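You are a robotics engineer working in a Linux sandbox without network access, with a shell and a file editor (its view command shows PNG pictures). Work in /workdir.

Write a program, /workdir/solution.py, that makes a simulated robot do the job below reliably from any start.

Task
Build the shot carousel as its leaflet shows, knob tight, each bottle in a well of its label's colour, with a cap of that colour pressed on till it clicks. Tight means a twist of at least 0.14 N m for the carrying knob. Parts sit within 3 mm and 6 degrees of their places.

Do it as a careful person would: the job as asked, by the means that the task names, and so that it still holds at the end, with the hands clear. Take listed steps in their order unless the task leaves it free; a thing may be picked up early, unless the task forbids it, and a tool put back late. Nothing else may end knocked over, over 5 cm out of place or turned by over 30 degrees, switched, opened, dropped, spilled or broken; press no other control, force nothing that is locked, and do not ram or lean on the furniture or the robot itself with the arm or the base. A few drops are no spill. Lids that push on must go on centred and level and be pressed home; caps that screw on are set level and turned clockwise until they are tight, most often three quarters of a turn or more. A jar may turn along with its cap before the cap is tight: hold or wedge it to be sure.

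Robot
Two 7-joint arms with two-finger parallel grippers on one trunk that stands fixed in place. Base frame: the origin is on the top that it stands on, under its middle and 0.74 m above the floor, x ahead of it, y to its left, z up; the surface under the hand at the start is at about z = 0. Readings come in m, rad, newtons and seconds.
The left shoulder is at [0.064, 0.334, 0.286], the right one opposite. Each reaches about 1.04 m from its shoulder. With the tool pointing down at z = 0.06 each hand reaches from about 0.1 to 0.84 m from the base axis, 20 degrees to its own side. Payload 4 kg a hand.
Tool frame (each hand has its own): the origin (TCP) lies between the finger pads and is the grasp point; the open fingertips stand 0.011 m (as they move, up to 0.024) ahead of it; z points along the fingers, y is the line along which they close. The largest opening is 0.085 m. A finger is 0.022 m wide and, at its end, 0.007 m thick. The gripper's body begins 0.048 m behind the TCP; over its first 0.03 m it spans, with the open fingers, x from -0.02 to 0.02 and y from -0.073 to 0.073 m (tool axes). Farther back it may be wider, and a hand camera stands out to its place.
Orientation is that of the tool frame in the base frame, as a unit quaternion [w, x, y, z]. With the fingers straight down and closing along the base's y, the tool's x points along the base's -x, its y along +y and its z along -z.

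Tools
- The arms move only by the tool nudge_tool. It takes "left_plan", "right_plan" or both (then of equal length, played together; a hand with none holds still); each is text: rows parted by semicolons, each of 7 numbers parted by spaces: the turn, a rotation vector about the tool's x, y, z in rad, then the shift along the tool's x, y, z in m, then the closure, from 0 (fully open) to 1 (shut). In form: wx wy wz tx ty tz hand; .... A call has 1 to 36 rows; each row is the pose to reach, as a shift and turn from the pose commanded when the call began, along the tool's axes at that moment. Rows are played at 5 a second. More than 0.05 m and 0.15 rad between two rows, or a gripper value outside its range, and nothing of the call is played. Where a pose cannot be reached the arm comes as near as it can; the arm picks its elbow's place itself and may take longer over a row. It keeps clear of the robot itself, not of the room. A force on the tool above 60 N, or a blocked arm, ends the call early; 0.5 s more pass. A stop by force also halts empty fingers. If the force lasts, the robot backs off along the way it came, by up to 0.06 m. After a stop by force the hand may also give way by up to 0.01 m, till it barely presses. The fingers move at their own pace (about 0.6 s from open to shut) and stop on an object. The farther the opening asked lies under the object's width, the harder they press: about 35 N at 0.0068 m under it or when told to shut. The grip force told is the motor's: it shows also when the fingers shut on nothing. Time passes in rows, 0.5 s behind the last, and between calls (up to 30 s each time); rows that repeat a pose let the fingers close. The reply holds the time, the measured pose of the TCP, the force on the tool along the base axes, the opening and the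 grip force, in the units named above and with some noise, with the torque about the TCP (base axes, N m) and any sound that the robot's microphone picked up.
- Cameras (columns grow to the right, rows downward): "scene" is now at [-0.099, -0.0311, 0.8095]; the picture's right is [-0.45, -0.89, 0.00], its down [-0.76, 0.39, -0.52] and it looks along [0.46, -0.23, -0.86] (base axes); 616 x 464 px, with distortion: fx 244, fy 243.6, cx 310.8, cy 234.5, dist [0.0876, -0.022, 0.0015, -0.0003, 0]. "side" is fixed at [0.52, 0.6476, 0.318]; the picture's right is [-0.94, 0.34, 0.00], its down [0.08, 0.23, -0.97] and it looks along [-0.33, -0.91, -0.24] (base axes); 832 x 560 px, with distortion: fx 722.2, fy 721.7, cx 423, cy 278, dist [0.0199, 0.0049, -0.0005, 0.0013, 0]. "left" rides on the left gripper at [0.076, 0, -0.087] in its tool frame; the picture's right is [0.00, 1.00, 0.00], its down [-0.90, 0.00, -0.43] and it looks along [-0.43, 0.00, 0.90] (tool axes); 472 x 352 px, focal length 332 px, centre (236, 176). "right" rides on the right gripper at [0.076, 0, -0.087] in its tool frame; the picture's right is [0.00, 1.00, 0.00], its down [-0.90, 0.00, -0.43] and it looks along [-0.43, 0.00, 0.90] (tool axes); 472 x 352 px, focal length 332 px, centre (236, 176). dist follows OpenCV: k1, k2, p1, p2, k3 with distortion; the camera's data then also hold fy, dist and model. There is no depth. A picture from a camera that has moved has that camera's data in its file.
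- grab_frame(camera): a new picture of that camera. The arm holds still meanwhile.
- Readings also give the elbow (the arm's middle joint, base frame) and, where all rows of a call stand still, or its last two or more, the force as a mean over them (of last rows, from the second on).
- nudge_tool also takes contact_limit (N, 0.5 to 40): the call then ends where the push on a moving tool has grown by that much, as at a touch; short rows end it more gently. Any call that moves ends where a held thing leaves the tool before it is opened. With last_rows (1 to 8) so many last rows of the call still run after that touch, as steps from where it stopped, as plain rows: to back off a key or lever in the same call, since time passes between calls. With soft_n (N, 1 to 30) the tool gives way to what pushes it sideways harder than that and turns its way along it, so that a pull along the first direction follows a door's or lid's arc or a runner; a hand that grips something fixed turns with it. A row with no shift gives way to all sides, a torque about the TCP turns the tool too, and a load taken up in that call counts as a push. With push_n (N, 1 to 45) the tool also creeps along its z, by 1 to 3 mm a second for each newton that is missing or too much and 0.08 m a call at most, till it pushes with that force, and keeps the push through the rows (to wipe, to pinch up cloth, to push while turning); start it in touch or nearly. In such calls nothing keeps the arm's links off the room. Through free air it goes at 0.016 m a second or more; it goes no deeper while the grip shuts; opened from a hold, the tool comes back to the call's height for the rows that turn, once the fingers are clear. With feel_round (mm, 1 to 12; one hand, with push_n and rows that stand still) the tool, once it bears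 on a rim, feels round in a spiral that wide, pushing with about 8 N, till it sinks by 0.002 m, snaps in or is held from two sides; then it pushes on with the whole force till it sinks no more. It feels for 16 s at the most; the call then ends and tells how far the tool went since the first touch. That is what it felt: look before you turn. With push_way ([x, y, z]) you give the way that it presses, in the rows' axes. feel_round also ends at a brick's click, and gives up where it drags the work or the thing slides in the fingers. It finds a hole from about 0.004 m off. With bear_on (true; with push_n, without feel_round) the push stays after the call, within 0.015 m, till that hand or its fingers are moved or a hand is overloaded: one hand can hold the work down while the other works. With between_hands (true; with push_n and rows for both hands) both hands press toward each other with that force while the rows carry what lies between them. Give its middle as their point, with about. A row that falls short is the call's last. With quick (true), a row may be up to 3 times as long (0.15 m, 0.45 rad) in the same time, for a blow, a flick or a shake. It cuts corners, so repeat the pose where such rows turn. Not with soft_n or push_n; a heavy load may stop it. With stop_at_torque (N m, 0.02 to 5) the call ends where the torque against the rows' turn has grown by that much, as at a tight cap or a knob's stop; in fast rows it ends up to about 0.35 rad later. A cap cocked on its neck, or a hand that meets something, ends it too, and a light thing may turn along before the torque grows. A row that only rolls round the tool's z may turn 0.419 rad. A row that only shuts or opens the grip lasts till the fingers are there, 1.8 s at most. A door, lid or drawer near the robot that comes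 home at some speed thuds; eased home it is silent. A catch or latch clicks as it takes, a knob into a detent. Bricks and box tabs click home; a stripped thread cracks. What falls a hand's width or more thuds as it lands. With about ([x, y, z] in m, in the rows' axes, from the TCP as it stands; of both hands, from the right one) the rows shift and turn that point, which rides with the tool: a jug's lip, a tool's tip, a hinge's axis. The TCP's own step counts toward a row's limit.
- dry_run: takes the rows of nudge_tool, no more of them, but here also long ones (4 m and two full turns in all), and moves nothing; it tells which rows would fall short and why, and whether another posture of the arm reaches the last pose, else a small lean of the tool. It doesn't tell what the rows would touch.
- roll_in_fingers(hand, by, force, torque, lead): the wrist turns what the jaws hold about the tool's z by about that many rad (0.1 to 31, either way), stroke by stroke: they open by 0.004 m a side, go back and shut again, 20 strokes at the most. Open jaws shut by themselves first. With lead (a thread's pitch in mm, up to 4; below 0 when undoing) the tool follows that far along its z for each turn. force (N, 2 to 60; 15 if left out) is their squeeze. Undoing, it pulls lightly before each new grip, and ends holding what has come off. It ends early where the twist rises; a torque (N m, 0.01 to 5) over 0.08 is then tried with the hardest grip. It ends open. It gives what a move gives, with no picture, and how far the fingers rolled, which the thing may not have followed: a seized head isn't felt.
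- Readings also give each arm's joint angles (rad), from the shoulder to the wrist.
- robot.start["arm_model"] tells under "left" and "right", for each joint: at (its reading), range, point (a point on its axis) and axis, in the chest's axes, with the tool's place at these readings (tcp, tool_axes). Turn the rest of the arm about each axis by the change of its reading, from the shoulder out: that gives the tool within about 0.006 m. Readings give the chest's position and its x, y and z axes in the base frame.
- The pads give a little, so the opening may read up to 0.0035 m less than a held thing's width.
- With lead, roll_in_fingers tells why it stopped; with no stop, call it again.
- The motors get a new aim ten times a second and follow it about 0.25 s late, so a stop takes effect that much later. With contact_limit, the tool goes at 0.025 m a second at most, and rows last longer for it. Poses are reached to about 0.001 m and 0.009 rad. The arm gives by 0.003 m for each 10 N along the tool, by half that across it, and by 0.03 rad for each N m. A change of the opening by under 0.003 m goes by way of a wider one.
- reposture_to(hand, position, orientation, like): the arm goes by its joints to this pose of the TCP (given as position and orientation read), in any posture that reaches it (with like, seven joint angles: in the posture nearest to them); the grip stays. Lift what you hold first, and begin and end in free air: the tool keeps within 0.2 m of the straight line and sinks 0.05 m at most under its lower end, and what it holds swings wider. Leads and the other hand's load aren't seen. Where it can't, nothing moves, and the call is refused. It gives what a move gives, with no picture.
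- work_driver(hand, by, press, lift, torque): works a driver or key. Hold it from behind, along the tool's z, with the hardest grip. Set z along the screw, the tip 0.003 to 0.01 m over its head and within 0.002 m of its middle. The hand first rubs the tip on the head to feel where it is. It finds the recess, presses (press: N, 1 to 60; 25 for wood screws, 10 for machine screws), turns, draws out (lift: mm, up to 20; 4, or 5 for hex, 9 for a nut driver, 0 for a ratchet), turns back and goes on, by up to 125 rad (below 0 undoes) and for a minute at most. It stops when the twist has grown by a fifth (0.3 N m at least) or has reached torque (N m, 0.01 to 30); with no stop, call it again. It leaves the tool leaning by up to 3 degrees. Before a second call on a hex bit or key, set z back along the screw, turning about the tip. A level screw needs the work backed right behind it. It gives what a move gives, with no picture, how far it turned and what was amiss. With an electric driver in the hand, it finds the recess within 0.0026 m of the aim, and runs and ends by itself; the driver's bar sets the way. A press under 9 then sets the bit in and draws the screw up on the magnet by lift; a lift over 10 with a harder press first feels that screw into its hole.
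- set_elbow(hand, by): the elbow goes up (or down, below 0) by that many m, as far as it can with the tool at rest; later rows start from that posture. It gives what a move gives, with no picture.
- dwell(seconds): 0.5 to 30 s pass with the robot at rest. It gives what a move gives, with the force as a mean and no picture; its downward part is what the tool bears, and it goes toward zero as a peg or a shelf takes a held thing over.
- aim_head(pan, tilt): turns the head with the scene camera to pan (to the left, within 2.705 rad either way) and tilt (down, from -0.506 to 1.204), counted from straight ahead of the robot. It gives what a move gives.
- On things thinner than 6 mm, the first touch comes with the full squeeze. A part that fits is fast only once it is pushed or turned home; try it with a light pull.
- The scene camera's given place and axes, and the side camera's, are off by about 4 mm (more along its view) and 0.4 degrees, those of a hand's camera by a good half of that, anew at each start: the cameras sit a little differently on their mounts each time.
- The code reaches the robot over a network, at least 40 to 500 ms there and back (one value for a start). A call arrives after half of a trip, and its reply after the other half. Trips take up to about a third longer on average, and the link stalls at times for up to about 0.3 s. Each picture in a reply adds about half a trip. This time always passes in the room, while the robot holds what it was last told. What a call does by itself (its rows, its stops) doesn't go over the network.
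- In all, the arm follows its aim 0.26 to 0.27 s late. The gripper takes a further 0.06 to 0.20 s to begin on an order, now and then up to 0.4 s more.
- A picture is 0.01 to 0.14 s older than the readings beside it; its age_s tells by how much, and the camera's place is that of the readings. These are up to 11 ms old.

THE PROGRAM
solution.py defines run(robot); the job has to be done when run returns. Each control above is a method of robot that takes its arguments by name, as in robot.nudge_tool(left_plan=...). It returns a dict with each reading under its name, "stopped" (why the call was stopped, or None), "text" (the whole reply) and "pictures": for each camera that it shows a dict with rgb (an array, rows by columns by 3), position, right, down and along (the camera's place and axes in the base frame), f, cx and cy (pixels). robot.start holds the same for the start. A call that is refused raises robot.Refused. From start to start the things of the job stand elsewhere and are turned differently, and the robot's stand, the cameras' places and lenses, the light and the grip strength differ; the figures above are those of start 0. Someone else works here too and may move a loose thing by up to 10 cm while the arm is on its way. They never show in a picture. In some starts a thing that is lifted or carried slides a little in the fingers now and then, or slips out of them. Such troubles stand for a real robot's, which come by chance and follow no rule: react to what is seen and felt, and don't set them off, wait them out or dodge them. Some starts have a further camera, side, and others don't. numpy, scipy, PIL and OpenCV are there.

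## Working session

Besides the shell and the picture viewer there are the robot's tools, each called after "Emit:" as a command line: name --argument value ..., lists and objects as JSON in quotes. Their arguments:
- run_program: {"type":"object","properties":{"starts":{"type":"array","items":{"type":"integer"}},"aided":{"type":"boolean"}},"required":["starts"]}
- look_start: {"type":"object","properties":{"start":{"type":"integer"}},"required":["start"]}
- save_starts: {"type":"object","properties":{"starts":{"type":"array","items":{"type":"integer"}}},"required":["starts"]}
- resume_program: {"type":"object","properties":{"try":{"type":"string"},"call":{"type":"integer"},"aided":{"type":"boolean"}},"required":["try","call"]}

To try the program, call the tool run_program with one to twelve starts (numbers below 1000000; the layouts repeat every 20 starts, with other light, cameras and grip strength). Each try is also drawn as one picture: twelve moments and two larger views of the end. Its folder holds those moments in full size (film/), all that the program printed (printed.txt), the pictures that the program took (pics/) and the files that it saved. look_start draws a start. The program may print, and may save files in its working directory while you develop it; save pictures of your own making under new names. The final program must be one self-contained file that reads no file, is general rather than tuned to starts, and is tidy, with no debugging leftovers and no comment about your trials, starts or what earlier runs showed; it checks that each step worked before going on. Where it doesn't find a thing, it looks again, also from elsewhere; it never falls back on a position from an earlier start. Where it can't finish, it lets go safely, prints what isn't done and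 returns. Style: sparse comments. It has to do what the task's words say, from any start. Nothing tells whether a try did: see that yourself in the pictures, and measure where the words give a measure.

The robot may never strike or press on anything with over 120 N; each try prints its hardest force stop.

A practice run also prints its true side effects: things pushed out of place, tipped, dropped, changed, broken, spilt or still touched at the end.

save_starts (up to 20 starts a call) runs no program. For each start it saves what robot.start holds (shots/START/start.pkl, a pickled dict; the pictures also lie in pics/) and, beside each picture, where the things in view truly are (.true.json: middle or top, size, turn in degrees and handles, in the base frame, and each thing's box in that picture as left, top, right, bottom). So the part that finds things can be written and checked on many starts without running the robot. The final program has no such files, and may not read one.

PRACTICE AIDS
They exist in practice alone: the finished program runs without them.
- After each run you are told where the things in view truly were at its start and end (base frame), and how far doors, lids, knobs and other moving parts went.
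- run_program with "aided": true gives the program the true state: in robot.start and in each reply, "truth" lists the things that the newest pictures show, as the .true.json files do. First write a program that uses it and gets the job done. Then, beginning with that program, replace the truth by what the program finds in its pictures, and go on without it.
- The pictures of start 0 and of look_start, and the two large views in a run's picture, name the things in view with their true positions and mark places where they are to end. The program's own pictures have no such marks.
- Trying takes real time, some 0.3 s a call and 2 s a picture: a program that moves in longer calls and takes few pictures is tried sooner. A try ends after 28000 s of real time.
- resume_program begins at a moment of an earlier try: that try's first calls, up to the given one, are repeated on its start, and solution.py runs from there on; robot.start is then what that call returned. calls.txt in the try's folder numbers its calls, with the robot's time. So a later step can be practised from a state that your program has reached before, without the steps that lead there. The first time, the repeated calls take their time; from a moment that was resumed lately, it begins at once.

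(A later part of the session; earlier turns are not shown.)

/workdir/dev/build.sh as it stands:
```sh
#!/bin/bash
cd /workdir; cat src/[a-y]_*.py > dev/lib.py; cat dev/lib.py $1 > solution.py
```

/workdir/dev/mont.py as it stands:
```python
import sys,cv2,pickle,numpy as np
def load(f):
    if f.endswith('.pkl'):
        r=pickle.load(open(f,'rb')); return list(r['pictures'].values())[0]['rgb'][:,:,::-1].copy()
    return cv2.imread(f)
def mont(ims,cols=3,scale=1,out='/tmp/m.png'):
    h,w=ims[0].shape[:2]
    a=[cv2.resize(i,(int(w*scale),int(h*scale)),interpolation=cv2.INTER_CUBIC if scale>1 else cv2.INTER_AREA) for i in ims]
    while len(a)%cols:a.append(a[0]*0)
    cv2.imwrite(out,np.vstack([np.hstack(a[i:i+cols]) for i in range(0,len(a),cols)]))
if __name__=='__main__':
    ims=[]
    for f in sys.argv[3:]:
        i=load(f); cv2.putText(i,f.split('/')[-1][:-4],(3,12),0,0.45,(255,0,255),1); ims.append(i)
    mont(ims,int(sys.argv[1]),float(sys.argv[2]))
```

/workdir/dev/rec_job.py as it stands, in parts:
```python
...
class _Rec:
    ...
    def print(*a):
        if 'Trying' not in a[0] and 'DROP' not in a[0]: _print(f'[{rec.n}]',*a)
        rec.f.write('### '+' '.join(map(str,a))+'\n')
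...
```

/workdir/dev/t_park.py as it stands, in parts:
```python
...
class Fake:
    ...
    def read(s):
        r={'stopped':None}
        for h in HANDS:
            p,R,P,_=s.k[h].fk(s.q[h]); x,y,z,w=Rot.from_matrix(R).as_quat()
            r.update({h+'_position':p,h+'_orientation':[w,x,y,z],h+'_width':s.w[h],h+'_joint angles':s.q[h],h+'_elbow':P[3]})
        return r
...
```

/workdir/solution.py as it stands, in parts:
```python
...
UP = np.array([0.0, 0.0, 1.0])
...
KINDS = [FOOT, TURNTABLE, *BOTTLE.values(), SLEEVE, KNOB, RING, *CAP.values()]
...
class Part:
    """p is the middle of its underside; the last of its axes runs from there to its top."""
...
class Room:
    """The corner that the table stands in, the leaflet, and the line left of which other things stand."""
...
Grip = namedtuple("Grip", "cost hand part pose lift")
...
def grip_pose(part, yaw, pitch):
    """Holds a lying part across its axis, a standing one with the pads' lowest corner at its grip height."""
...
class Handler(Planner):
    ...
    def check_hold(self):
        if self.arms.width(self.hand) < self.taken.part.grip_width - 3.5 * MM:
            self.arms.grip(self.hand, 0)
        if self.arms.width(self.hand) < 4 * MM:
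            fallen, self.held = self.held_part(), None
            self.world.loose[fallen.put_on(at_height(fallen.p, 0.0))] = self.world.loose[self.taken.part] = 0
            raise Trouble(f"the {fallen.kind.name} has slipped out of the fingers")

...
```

View /tmp/m.png

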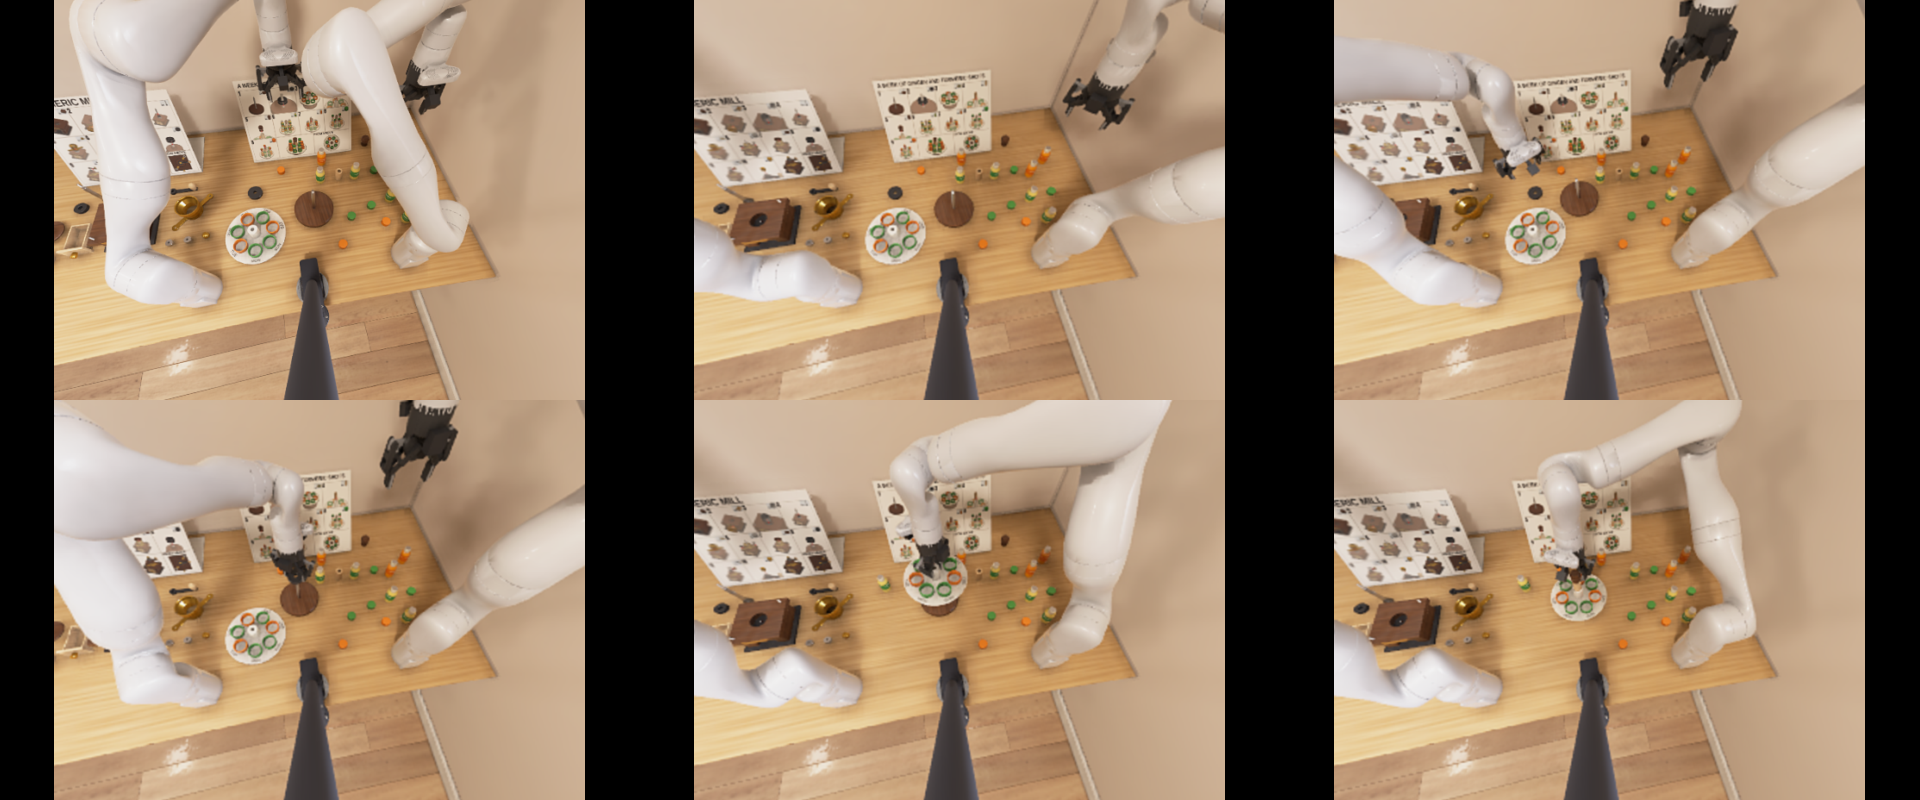

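```bash
cd /workdir && sed -n 46,104p runs/032_start33907/calls.txt | cut -c1-200; for n in 054_right 060_right 065_right 070_right 076_right 085_left 090_left 095_left 100_left; do python3 -c "
import json;j=json.load(open('runs/032_start33907/pics/$n.json'));print('$n',j['position'],j['along'])"; done; python3 - <<'E'
import cv2,numpy as np
d='runs/032_start33907/pics/'
ns='044_right 049_right 054_right 060_right 065_right 070_right 076_right 085_left 090_left 095_left 100_left 109_left'.split()
ims=[cv2.putText(cv2.imread(d+n+'.png'),n,(5,20),0,.7,(255,0,0),2) for n in ns]
cv2.imwrite('/tmp/m.png',np.vstack([np.hstack(ims[i:i+4]) for i in (0,4,8)]))
E
```

```text
46 75.7 s dry_run
47 76.6 s nudge_tool
48 78.0 s dwell
49 78.2 s grab_frame
50 79.6 s dry_run
51 83.2 s nudge_tool
52 84.5 s dwell
53 84.7 s grab_frame
54 85.1 s dry_run
55 89.5 s nudge_tool
56 90.7 s dwell
57 90.9 s grab_frame
58 98.3 s reposture_to
59 98.6 s dry_run
60 100.1 s nudge_tool
61 101.3 s dwell
62 101.6 s grab_frame
63 102.0 s dry_run
64 107.3 s nudge_tool
65 109.5 s reposture_to
66 109.8 s dry_run
67 116.0 s nudge_tool
68 117.3 s dwell
69 117.5 s grab_frame
70 117.9 s dry_run
71 122.3 s nudge_tool
72 123.6 s dwell
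73 123.8 s grab_frame
74 124.2 s dry_run
75 128.5 s nudge_tool
76 129.7 s dwell
77 130.0 s grab_frame
78 131.6 s dry_run
79 135.6 s nudge_tool
80 136.8 s dwell
81 137.1 s grab_frame
82 142.9 s nudge_tool
83 143.8 s nudge_tool
84 145.7 s nudge_tool
85 147.9 s nudge_tool
86 148.2 s dry_run
87 150.8 s nudge_tool
88 152.0 s dwell
89 152.2 s grab_frame
90 153.5 s dry_run
91 155.1 s nudge_tool
92 156.3 s dwell
93 156.5 s grab_frame
94 160.0 s nudge_tool
95 161.0 s nudge_tool
96 161.9 s nudge_tool
97 164.4 s nudge_tool
98 168.3 s nudge_tool
99 169.5 s nudge_tool
100 171.5 s nudge_tool
101 172.7 s dwell
102 173.0 s grab_frame
103 174.3 s dry_run
104 176.3 s nudge_tool
054_right [0.3741, -0.4706, 0.435] [-0.1673, 0.1753, -0.9702]
060_right [0.2968, -0.5171, 0.3985] [-0.4483, 0.2598, -0.8553]
065_right [0.4083, -0.2059, 0.2734] [-0.0011, 0.5195, -0.8545]
070_right [0.5018, -0.0449, 0.2738] [-0.4512, -0.2573, -0.8545]
076_right [0.3161, -0.0439, 0.2739] [0.4506, -0.2605, -0.8538]
085_left [0.2978, 0.1104, 0.2737] [0.4495, 0.2618, -0.8541]
090_left [0.4852, 0.1105, 0.2743] [-0.4474, 0.2597, -0.8558]
095_left [0.3915, 0.2736, 0.2743] [0.0003, -0.5208, -0.8537]
100_left [0.4632, 0.1881, 0.1982] [-0.415, -0.114, -0.9026]
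```

View /tmp/m.png

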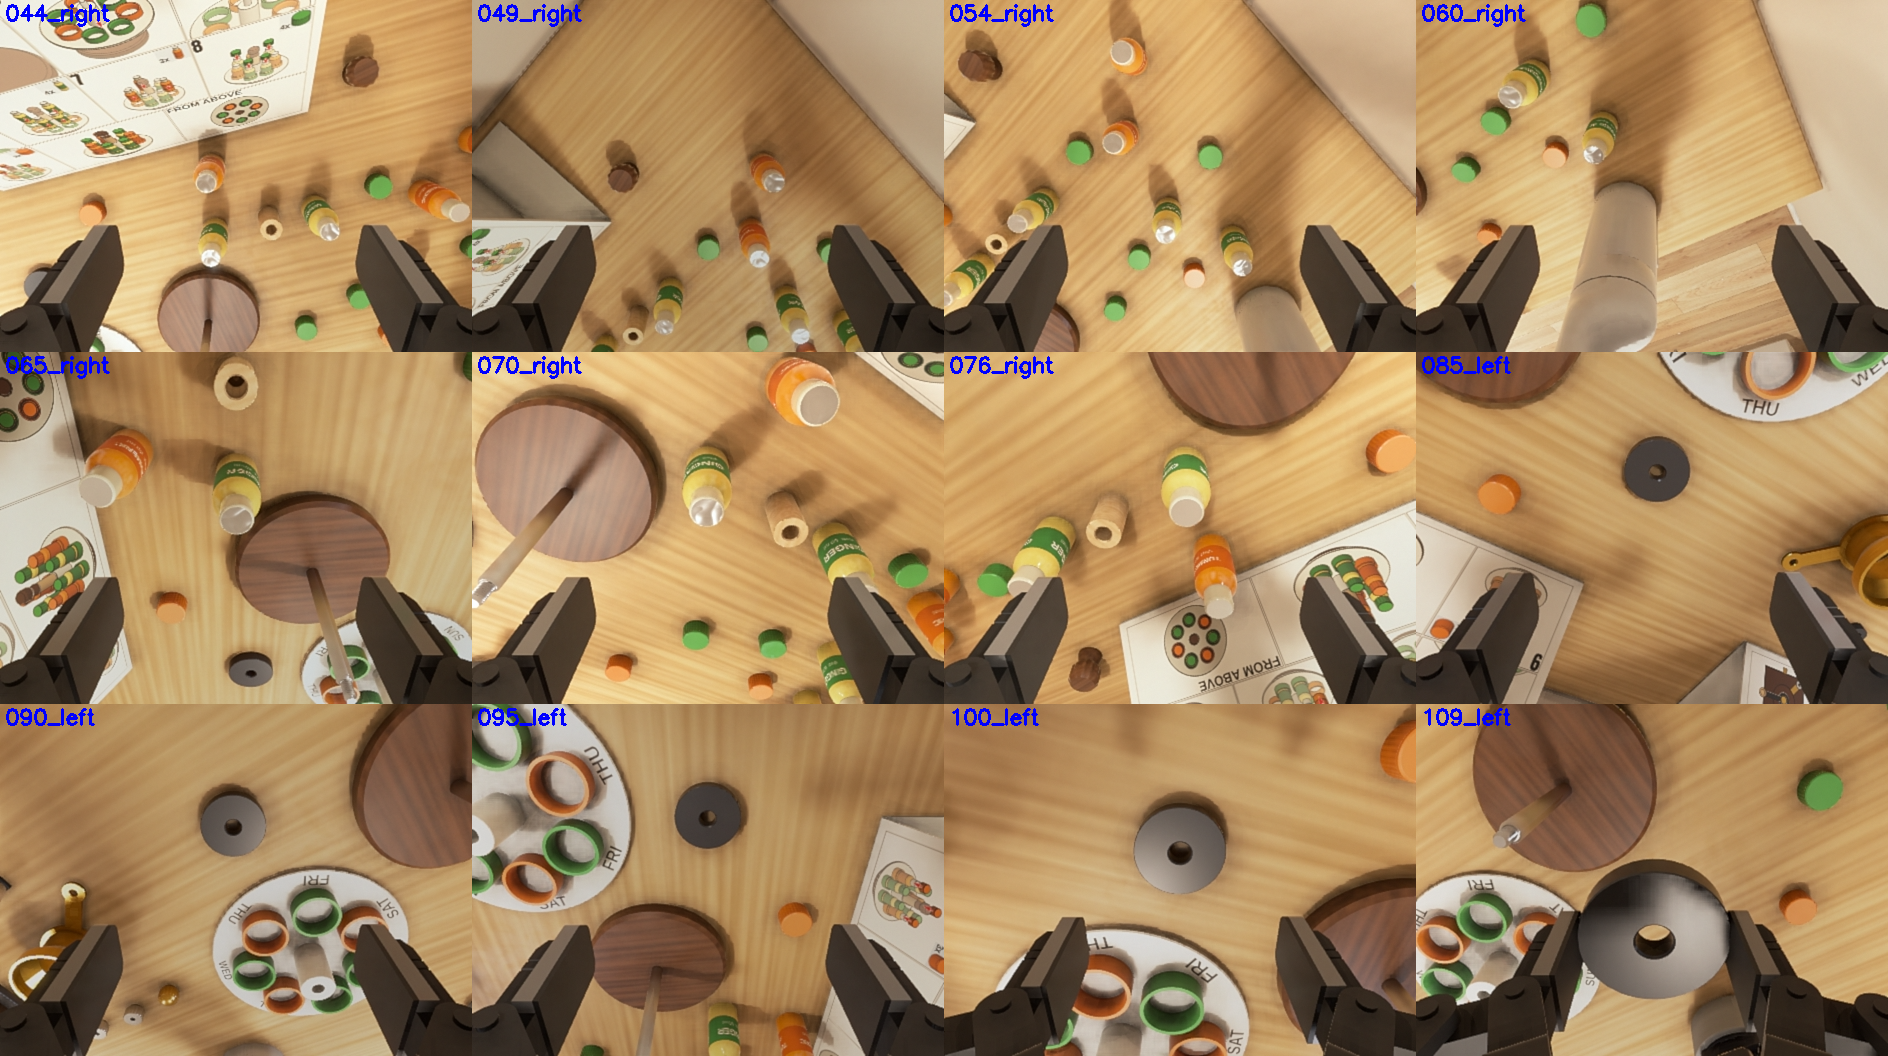

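```bash
cd /workdir; cat dev/resume_job.py; cat dev/t_ontop.py; sed -n '/^def builder/,/^def /p' dev/u.py; sed -n 236,275p runs/032_start7321/calls.txt; dev/lg 033_start7321 225 290 170
```

```text
# resume with the state that the earlier try had at its last picture before the call
_Builder=Builder
class Builder(_Builder):
    def measure_room(b):
        import glob,os,pickle,json
        n=os.getcwd().split('_start')[1]; t=b.robot.start['t']; run=json.load(open('/tmp/resume.json'))[n]
        R=[pickle.load(open(f,'rb')) for f in sorted(glob.glob(f'/workdir/runs/{run}_start{n}/g*.pkl'))]
        r=[r for r in R if r['t']<=t+1.0][-1]; s=r['state']; KN={k.name:k for k in KINDS}; P=lambda t:t and Part(KN[t[0]],t[1],t[2])
        b.space.room=Room(**s['room']); w=b.world; w.mounts=s['mounts']; w.loose={P(t):n for t,n in s['loose']}; w.built=[P(t) for t in s['built']]
        b.held=P(s['held']); b.origin=P(s.get('origin')); b.hand=list(r['pictures'])[0]
        b.knob_turned,b.knob_tight=s.get('knob') or ((38,True) if len(w.built)>5 else (2.0*len(w.mounted(KNOB)),False))
        b.arms.closure=s.get('closure') or {h:float(np.clip(1-b.arms.width(h)/OPEN,0,1)) for h in HANDS}
        print('resumed at',s['where'])
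from t_drop import *
def scene_top(layout,yaw=None,rng=None,filled=0,given=None):
    b=setup(layout); w=b.world
    for k in STACK:
        if k is TURNTABLE:
            for p in w.neighbours(w.built[0],k.radius+.008):
                if p.kind is not k: p.p=b.free_spots(p)[0]
        if w.found(k): del w.loose[w.found(k)[0]]
        w.mount(w.places(k)[0].spun(rng.uniform(0,TAU) if yaw is None else yaw))
    order=[BOTTLE['green']]*4+[BOTTLE['orange']]*3
    for k in order[:filled]: del w.loose[w.found(k)[0]]; w.mount(rng.choice(w.places(k)))
    k=order[filled]; del w.loose[w.found(k)[0]]
    while not given:
        at=rng.choice(w.places(k)).p+rng.normal(0,.012,3)
        q=Part(k,np.zeros(3),turn_z(rng.uniform(0,TAU))@turn_y(TAU/4)); q.p=at_height(at,FLAT_TOP[TURNTABLE]+k.radius)-.028*q.axes[:,2]
        if all(q.gap_to(o)>-.001 for o in w.built): given=q
    w.loose[given]=9
    return b,given
def case(n):
    t0=time.time(); rng=np.random.default_rng(n); f=rng.integers(7); b,q=scene_top(n%20,rng=rng,filled=f); c=b.world.built[0].p
    return solve(b,q)+f' | {n} filled {f} az {np.degrees(bearing(q.middle-c)):.0f} r {norm((q.middle-c)[:2]):.3f} neck {np.degrees(wrap(bearing(q.axes[:,2])-bearing(q.middle-c))):.0f} {time.time()-t0:.0f}s'
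if __name__=='__main__':
    R=[]
    for o in Pool(2).imap(case,eval(sys.argv[1])):
        R.append(o)
        if o[:2]!='ok' or len(sys.argv)>2: print(o[:60],'|',o.split('|')[1],flush=True)
    print(sum(o[:2]=='ok' for o in R),'of',len(R))
def builder(f):
    r=L(f); s=r['state']; n=int(f.split('_start')[1].split('/')[0]); R=_R()
    R.start=r.get('start') or L(f'/workdir/shots/{n%20}/start.pkl'); b=Builder(R); b.arms.reading=r
    P=lambda t:Part(KN[t[0]],t[1],t[2])
    for h in HANDS: b.arms.aim[h]=b.arms.frame(h)
    b.space.room=s['room'] and Room(**s['room']); w=b.world; w.mounts=s['mounts']; w.loose={P(t):n for t,n in s['loose']}; w.built=[P(t) for t in s['built']]
    b.held=s['held'] and P(s['held']); h=[k for k in r['pictures'] if k in HANDS]
    if h: b.hand=h[0]; b.view=hv(r,s['mounts'])
    return b
def picview(f,width=None):
236 443.1 s nudge_tool
237 444.0 s nudge_tool
238 445.8 s nudge_tool
239 451.0 s nudge_tool
240 452.2 s nudge_tool
241 455.0 s nudge_tool
242 456.3 s nudge_tool
243 458.2 s nudge_tool
244 468.1 s nudge_tool
245 469.1 s nudge_tool
246 471.0 s nudge_tool
247 472.1 s dwell
248 472.3 s grab_frame
249 478.9 s reposture_to
250 479.1 s dry_run
251 480.6 s nudge_tool
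252 481.7 s dwell
253 481.8 s grab_frame
254 487.5 s nudge_tool
255 488.6 s nudge_tool
256 490.6 s nudge_tool
257 491.0 s dry_run
258 492.7 s nudge_tool
259 493.9 s dwell
260 494.0 s grab_frame
261 494.9 s nudge_tool
262 495.1 s dry_run
263 496.7 s nudge_tool
264 498.2 s nudge_tool
265 499.3 s dwell
266 499.5 s grab_frame
267 501.9 s dry_run
268 505.2 s nudge_tool
269 506.3 s dwell
270 506.5 s grab_frame
271 509.7 s dry_run
272 512.0 s nudge_tool
273 513.2 s dwell
274 513.3 s grab_frame
275 520.2 s nudge_tool
225 tighten_knob/close_on/settle/move t426 l [298.3, 114.3, 178.5] E[11, -3] F[0.6, 0.0, -1.3] Tz0.0 w51.5  
226 step/tighten_knob/close_on/grip t427 l [298.3, 114.4, 178.6] E[11, -3] F[0.4, 0.2, 1.6] Tz-0.06 w35.0  
227 advance/step/tighten_knob/twist t435 l [299.0, 115.1, 177.5] E[92, 226] F[-1.4, 4.4, 5.2] Tz0.02 w34.7  
228 advance/step/tighten_knob/grip t436 l [299.0, 115.1, 177.5] E[92, 226] F[0.1, -0.4, -0.5] Tz-0.04 w51.4  
229 advance/step/tighten_knob/twist t440 l [298.6, 114.8, 175.7] E[9, 10] F[0.0, 0.2, -0.2] Tz0.0 w51.4  
230 tighten_knob/close_on/settle/move t441 l [297.6, 114.5, 176.7] E[8, 15] F[-0.3, -0.1, -0.5] Tz-0.04 w51.4  
231 tighten_knob/close_on/settle/move t442 l [297.7, 114.8, 177.5] E[8, 15] F[0.9, 0.1, 0.3] Tz0.03 w51.4  
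232 tighten_knob/close_on/settle/move t443 l [298.6, 114.7, 177.5] E[10, 13] F[-0.2, 0.2, -0.2] Tz0.0 w51.4  
233 step/tighten_knob/close_on/grip t444 l [298.5, 114.8, 177.6] E[10, 13] F[-1.0, 0.4, -1.6] Tz0.01 w35.2  
234 advance/step/tighten_knob/twist t450 l [298.8, 114.6, 176.8] E[65, 194] F[0.1, 0.3, 0.1] Tz-0.05 w34.7  STOP23: the torque grew by the amount asked
235 advance/step/tighten_knob/grip t451 l [298.8, 114.6, 176.8] E[65, 194] F[-0.2, 0.5, 0.2] Tz-0.01 w51.4  
236 advance/step/tighten_knob/twist t454 l [298.7, 114.4, 177.0] E[8, 32] F[-0.2, -0.3, 0.9] Tz-0.01 w51.4  
237 step/tighten_knob/close_on/grip t455 l [298.6, 114.8, 177.3] E[8, 32] F[2.7, 1.9, 1.2] Tz-0.04 w35.9  
238 advance/step/tighten_knob/press t457 l [298.6, 114.8, 177.3] E[12, 35] F[0.0, 1.6, 6.1] Tz-0.04 w35.9  
239 advance/step/tighten_knob/twist t469 l [297.8, 114.4, 175.1] E[19, 75] F[0.8, -0.4, -0.1] Tz-0.02 w34.6  STOP32: the torque grew by the amount asked
240 advance/step/tighten_knob/grip t470 l [297.8, 114.4, 175.1] E[19, 75] F[0.1, 0.2, 0.4] Tz0.0 w51.6  
241 step/tighten_knob/withdraw/move t472 l [297.7, 114.9, 264.2] E[-7, 114] F[0.9, 0.1, -0.4] Tz-0.03 w51.6  
243 advance/step/tighten_knob/picture PIC held=None
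244 approach/travel/straighten/reposture t480 l [125.9, 97.0, 260.0] E[53, 373] F[-0.4, 0.2, -0.5] Tz0.0 w51.6  
246 pick/make_sure/approach/travel t482 l [124.8, 97.7, 180.3] E[69, 317] F[-0.3, -0.5, 0.3] Tz0.02 w38.1  
248 pick/make_sure/approach/picture PIC held=None
249 step/pick/reach_round/move t489 l [126.0, 96.8, 90.6] E[98, 216] F[0.6, 0.1, 0.7] Tz0.01 w38.1  
250 step/pick/close_on/grip t490 l [126.0, 96.9, 90.8] E[98, 216] F[0.4, 0.9, 0.8] Tz0.01 w22.6  
251 advance/step/pick/move t492 l [126.0, 97.3, 201.6] E[66, 334] F[0.2, 0.4, -0.8] Tz0.0 w22.6  
253 step/hover/carry/travel t494 l [234.6, 121.0, 223.6] E[70, 325] F[-0.1, 0.4, -0.9] Tz-0.04 w22.6  
255 step/hover/look_at_held/picture PIC held=('ginger bottle', [0.5, 0.0, 90.8], 0.0)
256 run/advance/step/insert t500 l [232.6, 121.0, 149.1] E[105, 271] F[-0.8, 0.4, 0.4] Tz0.01 w22.6  
257 step/insert/settle/move t501 l [234.1, 120.9, 150.1] E[104, 273] F[0.8, -0.4, -0.6] Tz0.06 w22.6  
258 step/insert/settle/move t502 l [234.0, 119.8, 150.8] E[104, 273] F[-0.2, 0.4, -0.1] Tz-0.02 w22.6  
259 step/insert/lower/move t505 l [234.4, 119.8, 128.6] E[116, 257] F[0.7, 0.9, 0.6] Tz-0.01 w22.6  STOP9: touch
260 advance/step/let_go/grip t506 l [234.4, 119.4, 128.6] E[118, 255] F[-0.4, -0.6, -0.8] Tz-0.01 w32.9  
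261 step/let_go/withdraw/move t508 l [234.2, 119.0, 219.2] E[73, 322] F[0.0, 0.1, -0.4] Tz-0.01 w32.9  
263 run/advance/step/picture PIC held=None
265 pick/make_sure/approach/travel t513 l [278.0, -138.7, 179.2] E[146, 108] F[-0.1, 0.1, -1.0] Tz-0.01 w38.7  
267 pick/make_sure/approach/picture PIC held=None
268 step/pick/reach_round/move t520 l [279.9, -139.1, 91.0] E[165, 74] F[1.9, 0.0, -0.4] Tz0.02 w38.7  
269 step/pick/close_on/grip t521 l [279.9, -139.0, 90.9] E[165, 74] F[0.9, 0.1, -0.4] Tz-0.01 w22.3  
270 advance/step/pick/move t523 l [279.7, -139.1, 201.9] E[146, 116] F[-0.8, 0.2, -1.0] Tz-0.01 w22.3  
272 step/hover/carry/travel t526 l [352.9, 83.7, 227.7] E[138, 252] F[0.5, 1.6, -0.2] Tz0.0 w22.3  
274 step/hover/look_at_held/picture PIC held=('ginger bottle', [-0.3, 0.0, 90.9], 0.0)
275 run/advance/step/insert t532 l [353.3, 82.3, 150.7] E[171, 214] F[0.7, -0.2, -1.1] Tz0.0 w22.3  
276 step/insert/settle/move t533 l [352.8, 83.4, 150.3] E[167, 216] F[-0.3, -0.7, -1.5] Tz-0.04 w22.3  
277 step/insert/lower/move t536 l [352.6, 83.2, 128.9] E[181, 208] F[0.1, 0.4, 1.6] Tz0.06 w22.3  STOP9: touch
278 advance/step/let_go/grip t536 l [352.6, 83.2, 128.8] E[181, 208] F[-0.3, 0.6, -1.0] Tz0.0 w32.8  
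279 step/let_go/withdraw/move t538 l [350.9, 83.2, 218.7] E[138, 247] F[0.1, -0.1, -0.3] Tz-0.02 w32.8  
281 run/advance/step/picture PIC held=None
283 approach/change_to/park/travel t545 l [300.1, 534.1, 439.0] E[60, 336] F[0.1, 0.3, -0.9] Tz0.01 w32.8  
284 approach/change_to/park/reposture t548 l [301.4, 532.5, 439.9] E[57, 337] F[0.3, -0.1, 0.2] Tz0.01 w32.8  
286 pick/make_sure/approach/travel t550 r [319.4, -321.9, 181.4] E[93, -328] F[-0.9, -0.2, 0.0] Tz0.0 w39.3  
288 pick/make_sure/approach/picture PIC held=None
289 step/pick/reach_round/move t557 r [318.3, -321.9, 91.9] E[184, -314] F[0.3, 0.2, 1.0] Tz0.01 w39.3  
290 pick/close_on/settle/move t558 r [319.6, -322.8, 91.0] E[186, -312] F[-0.4, -0.6, -0.1] Tz0.0 w39.3  
```

```bash
cd /workdir && grep -n "Grip = \|class Grip" -A8 src/*.py | head -20; cat > dev/resume7321.py <<'E'

_Builder=Builder
class Builder(_Builder):
    first=True
    def measure_room(b):
        import pickle
        r=pickle.load(open('/workdir/runs/033_start7321/g0255.pkl','rb')); s=r['state']; KN={k.name:k for k in KINDS}; P=lambda t:t and Part(KN[t[0]],t[1],t[2])
        b.space.room=Room(**s['room']); w=b.world; w.mounts=s['mounts']; w.loose={P(t):n for t,n in s['loose']}; w.built=[P(t) for t in s['built']]
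        b.held=P(s['held']); b.hand='left'; o=P(s['origin']); b.taken=Grip(0,'left',o,grip_pose(o,0,0),0.11*UP)
        b.knob_turned,b.knob_tight=s['knob']; b.arms.closure=s['closure']
    def step(b):
        if b.first:
            b.first=False; b.check_hold()
        return super().step()
E
dev/build.sh "dev/resume7321.py dev/rec_job.py"
```

```text
src/i_plan.py:3:Grip = namedtuple("Grip", "cost hand part pose lift")
src/i_plan.py-4-PITCHES = (0.0, -0.2, 0.2, -0.4, 0.4, -0.6, 0.6, -0.8, 0.8)
src/i_plan.py-5-RIGHTING_PITCHES = (-0.8, 0.8, 0.6, -1.0, -0.6)
src/i_plan.py-6-STAND_OFF, RUN_UP, CLEARING = 0.09, 0.012, 0.14
src/i_plan.py-7-
src/i_plan.py-8-
src/i_plan.py-9-def grip_pose(part, yaw, pitch):
src/i_plan.py-10-    """Holds a lying part across its axis, a standing one with the pads' lowest corner at its grip height."""
src/i_plan.py-11-    tip, lean = tip_reach(part.grip_width), np.clip(pitch / 0.5, -1, 1)
```

Emit:
resume_program --try "032_start7321" --call 260

```text
start 7321: the program ran to its end; ended at 1121 s after 348 calls; force stops 0; side effects: none; picture: runs/034_start7321/film.png
truly, at the start (base frame, m): carousel foot middle [0.298, 0.115, 0.075], turned -86.0 degrees; bearing ring middle [0.436, 0.169, 0.006], turned -80.0 degrees; day turntable middle [0.244, 0.337, 0.027], turned -80.0 degrees; ginger shot bottle middle [0.126, 0.097, 0.042], turned 143.0 degrees; turmeric shot bottle middle [0.115, -0.07, 0.042], turned 89.0 degrees; ginger shot bottle middle [0.28, -0.139, 0.042], turned -79.0 degrees; turmeric shot bottle middle [0.326, -0.013, 0.042], turned 80.0 degrees; ginger shot bottle middle [0.443, -0.27, 0.042], turned 31.0 degrees; turmeric shot bottle middle [0.521, -0.19, 0.042], turned 45.0 degrees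; ginger shot bottle middle [0.321, -0.323, 0.042], turned -90.0 degrees; column sleeve middle [0.447, -0.182, 0.025], turned 141.0 degrees; green shot cap middle [0.131, -0.169, 0.009], turned 114.0 degrees; orange shot cap middle [0.361, -0.1, 0.009], turned -173.0 degrees; green shot cap middle [0.211, -0.142, 0.009], turned 35.0 degrees; orange shot cap middle [0.17, 0.014, 0.009], turned 57.0 degrees; green shot cap middle [0.236, -0.057, 0.009], turned 30.0 degrees
truly, at the end (base frame, m): carousel foot middle [0.298, 0.115, 0.075], turned -86.0 degrees; bearing ring middle [0.298, 0.116, 0.026], turned -114.0 degrees; day turntable middle [0.298, 0.115, 0.059], turned -94.0 degrees; ginger shot bottle middle [0.234, 0.119, 0.08], turned 167.0 degrees; turmeric shot bottle middle [0.358, 0.138, 0.08], turned 14.0 degrees; ginger shot bottle middle [0.255, 0.068, 0.08], turned -49.0 degrees; turmeric shot bottle middle [0.262, 0.167, 0.08], turned 75.0 degrees; ginger shot bottle middle [0.316, 0.177, 0.08], turned 92.0 degrees; turmeric shot bottle middle [0.306, 0.052, 0.08], turned 91.0 degrees; ginger shot bottle middle [0.353, 0.084, 0.08], turned -74.0 degrees; column sleeve middle [0.298, 0.115, 0.111], turned 162.0 degrees; green shot cap middle [0.255, 0.068, 0.116], turned 105.0 degrees; orange shot cap middle [0.358, 0.138, 0.116], turned -103.0 degrees; green shot cap middle [0.353, 0.084, 0.116], turned 66.0 degrees; orange shot cap middle [0.306, 0.052, 0.116], turned 27.0 degrees; green shot cap middle [0.234, 0.119, 0.116], turned 45.0 degrees
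[348] The carousel is built.
real 882 cpu 46
```

```bash
cd /workdir; dev/ev 034; dev/lg 034_start7321 1 50 190; cat runs/032_start7321/printed.txt; ls runs/032_start7321/pics | grep png | sed -n 38,60p | tr '\n' ' '
```

```text
7321: 1 ginger slip; 179 turmeric slip; 348 The carousel is built
1 advance/step/check_hold/grip t495 l [235.6, 118.6, 226.4] E[72, 325] F[0.0, -0.3, 0.4] Tz-0.02 w0.0  STOP1: the held thing left the tool
### Trying again: the ginger bottle has slipped out of the fingers.
3 advance/find_carousel/view_of/travel t497 l [295.5, 116.0, 324.9] E[42, 368] F[0.1, 0.4, 0.3] Tz-0.02 w0.0  
4 advance/find_carousel/view_of/grip t498 l [295.1, 116.0, 324.9] E[44, 370] F[-0.5, -1.3, 0.2] Tz0.01 w85.1  
6 advance/find_carousel/view_of/picture PIC held=None
8 step/clear_doubts/view_of/travel t506 l [254.2, 36.2, 319.6] E[102, 270] F[-0.9, -0.5, -0.5] Tz0.0 w85.1  
10 step/clear_doubts/view_of/picture PIC held=None
12 approach/change_to/park/travel t516 l [300.9, 533.9, 440.9] E[58, 338] F[-0.1, 0.6, -0.4] Tz-0.03 w85.1  
13 approach/change_to/park/reposture t519 l [301.0, 533.1, 440.6] E[59, 335] F[-0.4, 0.4, 0.8] Tz0.0 w85.1  
15 pick/make_sure/approach/travel t523 r [235.9, 120.6, 176.2] E[138, -116] F[0.0, -0.2, -0.1] Tz0.04 w52.3  
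17 pick/make_sure/approach/picture PIC held=None
18 move_aside/pick/reach_round/move t530 r [251.2, 109.9, 87.5] E[153, -79] F[-0.1, 0.0, -0.2] Tz0.0 w52.3  
19 pick/close_on/settle/move t531 r [250.1, 109.7, 87.5] E[152, -78] F[0.5, -0.1, -0.8] Tz0.0 w52.3  
20 move_aside/pick/close_on/grip t533 r [250.3, 109.8, 87.7] E[151, -79] F[0.4, 0.3, 1.2] Tz0.01 w35.7  
21 step/move_aside/pick/move t535 r [249.3, 110.7, 176.6] E[138, -122] F[0.2, 0.0, -0.4] Tz-0.03 w35.7  
23 set_down/try_spot/carry/travel t538 r [218.7, 319.7, 143.4] E[189, 10] F[0.5, -0.1, -0.5] Tz0.01 w35.3  
25 set_down/try_spot/look_at_held/picture PIC held=('ginger bottle', [-39.7, 0.0, 17.2], 0.998)
26 try_spot/<genexpr>/lower/move t547 r [220.1, 319.8, 33.7] E[203, 27] F[0.5, 0.6, 0.8] Tz-0.01 w35.3  STOP31: touch
27 set_down/try_spot/let_go/grip t548 r [220.1, 319.8, 33.6] E[203, 27] F[-1.0, -0.8, 0.0] Tz-0.03 w45.0  
28 try_spot/let_go/withdraw/move t550 r [225.3, 320.3, 124.0] E[194, 16] F[0.4, 0.0, 0.1] Tz-0.01 w45.0  
30 move_aside/set_down/try_spot/picture PIC held=None
31 approach/travel/straighten/reposture t556 r [278.3, -139.5, 260.4] E[70, -330] F[0.5, 0.2, 0.0] Tz0.02 w45.0  
33 pick/make_sure/approach/travel t558 r [278.8, -138.6, 180.9] E[109, -299] F[0.5, -0.6, 0.7] Tz0.03 w39.3  
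35 pick/make_sure/approach/picture PIC held=None
36 step/pick/reach_round/move t565 r [278.8, -138.6, 91.7] E[176, -239] F[-0.8, 0.2, -0.5] Tz0.0 w39.3  
37 step/pick/close_on/grip t566 r [278.7, -138.5, 91.8] E[176, -239] F[0.1, -0.4, 0.7] Tz0.02 w22.4  
38 step/step/pick/move t568 r [279.9, -138.2, 200.3] E[94, -306] F[0.2, 0.5, -0.9] Tz-0.02 w22.4  
40 step/hover/carry/travel t571 r [256.8, 68.9, 227.2] E[152, -194] F[0.4, -0.5, -1.1] Tz0.0 w22.4  
42 step/hover/look_at_held/picture PIC held=('ginger bottle', [0.1, 0.0, 91.8], 0.002)
43 advance/step/step/insert t577 r [254.4, 69.2, 151.2] E[177, -164] F[0.8, 1.2, -0.3] Tz-0.02 w22.4  
44 step/insert/settle/move t578 r [253.3, 69.4, 152.0] E[177, -163] F[0.5, 0.0, -0.9] Tz-0.03 w22.4  
45 step/insert/lower/move t580 r [253.4, 68.9, 130.0] E[182, -155] F[-0.2, -0.4, 0.7] Tz-0.01 w22.4  STOP9: touch
46 step/step/let_go/grip t582 r [253.4, 68.9, 129.9] E[180, -156] F[0.2, 0.9, -0.9] Tz-0.02 w32.2  
47 step/let_go/withdraw/move t583 r [252.8, 68.9, 219.9] E[157, -194] F[0.0, 0.1, -0.3] Tz0.03 w32.2  
49 advance/step/step/picture PIC held=None
Trying again: the ginger bottle has slipped out of the fingers.
Trying again: no hand can get at the ginger bottle.
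Trying again: no hand can get at the ginger bottle.
Trying again: no hand can get at the ginger bottle.
Trying again: no hand can get at the ginger bottle.
Trying again: no hand can get at the ginger bottle.
Trying again: no hand can get at the ginger bottle.
Trying again: no hand can get at the ginger bottle.
Trying again: no hand can get at the ginger bottle.
Trying again: no hand can get at the ginger bottle.
Trying again: no hand can get at the ginger bottle.
Trying again: no hand can get at the ginger bottle.
Trying again: no hand can get at the ginger bottle.
Trying again: no hand can get at the ginger bottle.
Trying again: no hand can get at the ginger bottle.
Trying again: no hand can get at the ginger bottle.
Trying again: no hand can get at the ginger bottle.
Trying again: no hand can get at the ginger bottle.
Trying again: no hand can get at the ginger bottle.
Trying again: no hand can get at the ginger bottle.
Trying again: no hand can get at the ginger bottle.
Trying again: no hand can get at the ginger bottle.
Trying again: no hand can get at the ginger bottle.
Trying again: no hand can get at the ginger bottle.
Trying again: no hand can get at the ginger bottle.
Trying again: no hand can get at the ginger bottle.
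Trying again: no hand can get at the ginger bottle.
Trying again: no hand can get at the ginger bottle.
Trying again: no hand can get at the ginger bottle.
Stopping: the same step keeps failing.
Not done: 1 x ginger bottle not in place; 3 x turmeric bottle not in place; 4 x green cap not in place; 3 x orange cap not in place.
289_left.png 295_left.png 302_left.png 308_left.png 313_left.png 317_left.png 324_left.png 335_left.png 342_right.png 352_right.png 359_right.png 364_right.png 373_right.png 384_right.png 392_left.png 396_left.png 400_left.png 405_left.png 409_left.png 413_left.png 421_right.png 426_right.png 430_right.png 
```

```bash
cd /workdir && dev/build.sh && python3 -c "import ast;ast.parse(open('solution.py').read())" && cp solution.py /tmp/final_candidate2.py && rm -rf /tmp/src035 && cp -r src /tmp/src035 && md5sum solution.py && wc -l solution.py && grep -n "open(\|pickle\|truth\|sleep\|^import\|^from" solution.py; grep -c "#" solution.py; ls runs | sed 's/.*start//' | sort -un | tr '\n' ' '
```

```text
2f317c70d57f450e8e6b8fc6e027baf2  solution.py
1897 solution.py
2:from collections import namedtuple
3:from dataclasses import dataclass, field
4:from itertools import chain, islice, product
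6:import cv2
7:import numpy as np
8:from scipy import ndimage
9:from scipy.optimize import least_squares
10:from scipy.spatial.transform import Rotation
11
0 1 2 3 5 8 12 14 15 16 18 20 21 22 23 24 25 26 27 28 29 30 31 32 33 34 35 36 37 38 39 40 41 42 43 44 45 46 47 48 49 50 51 52 53 54 55 56 57 58 59 60 61 62 63 64 65 66 67 68 69 70 71 72 73 74 75 76 77 78 79 81 82 83 84 85 87 88 89 90 91 92 93 94 95 100 101 102 103 104 105 106 107 108 109 110 111 112 113 114 115 116 117 118 119 920 927 935 938 7321 12745 33907 48200 91583 155169 260442 530664 671088 804826 
```

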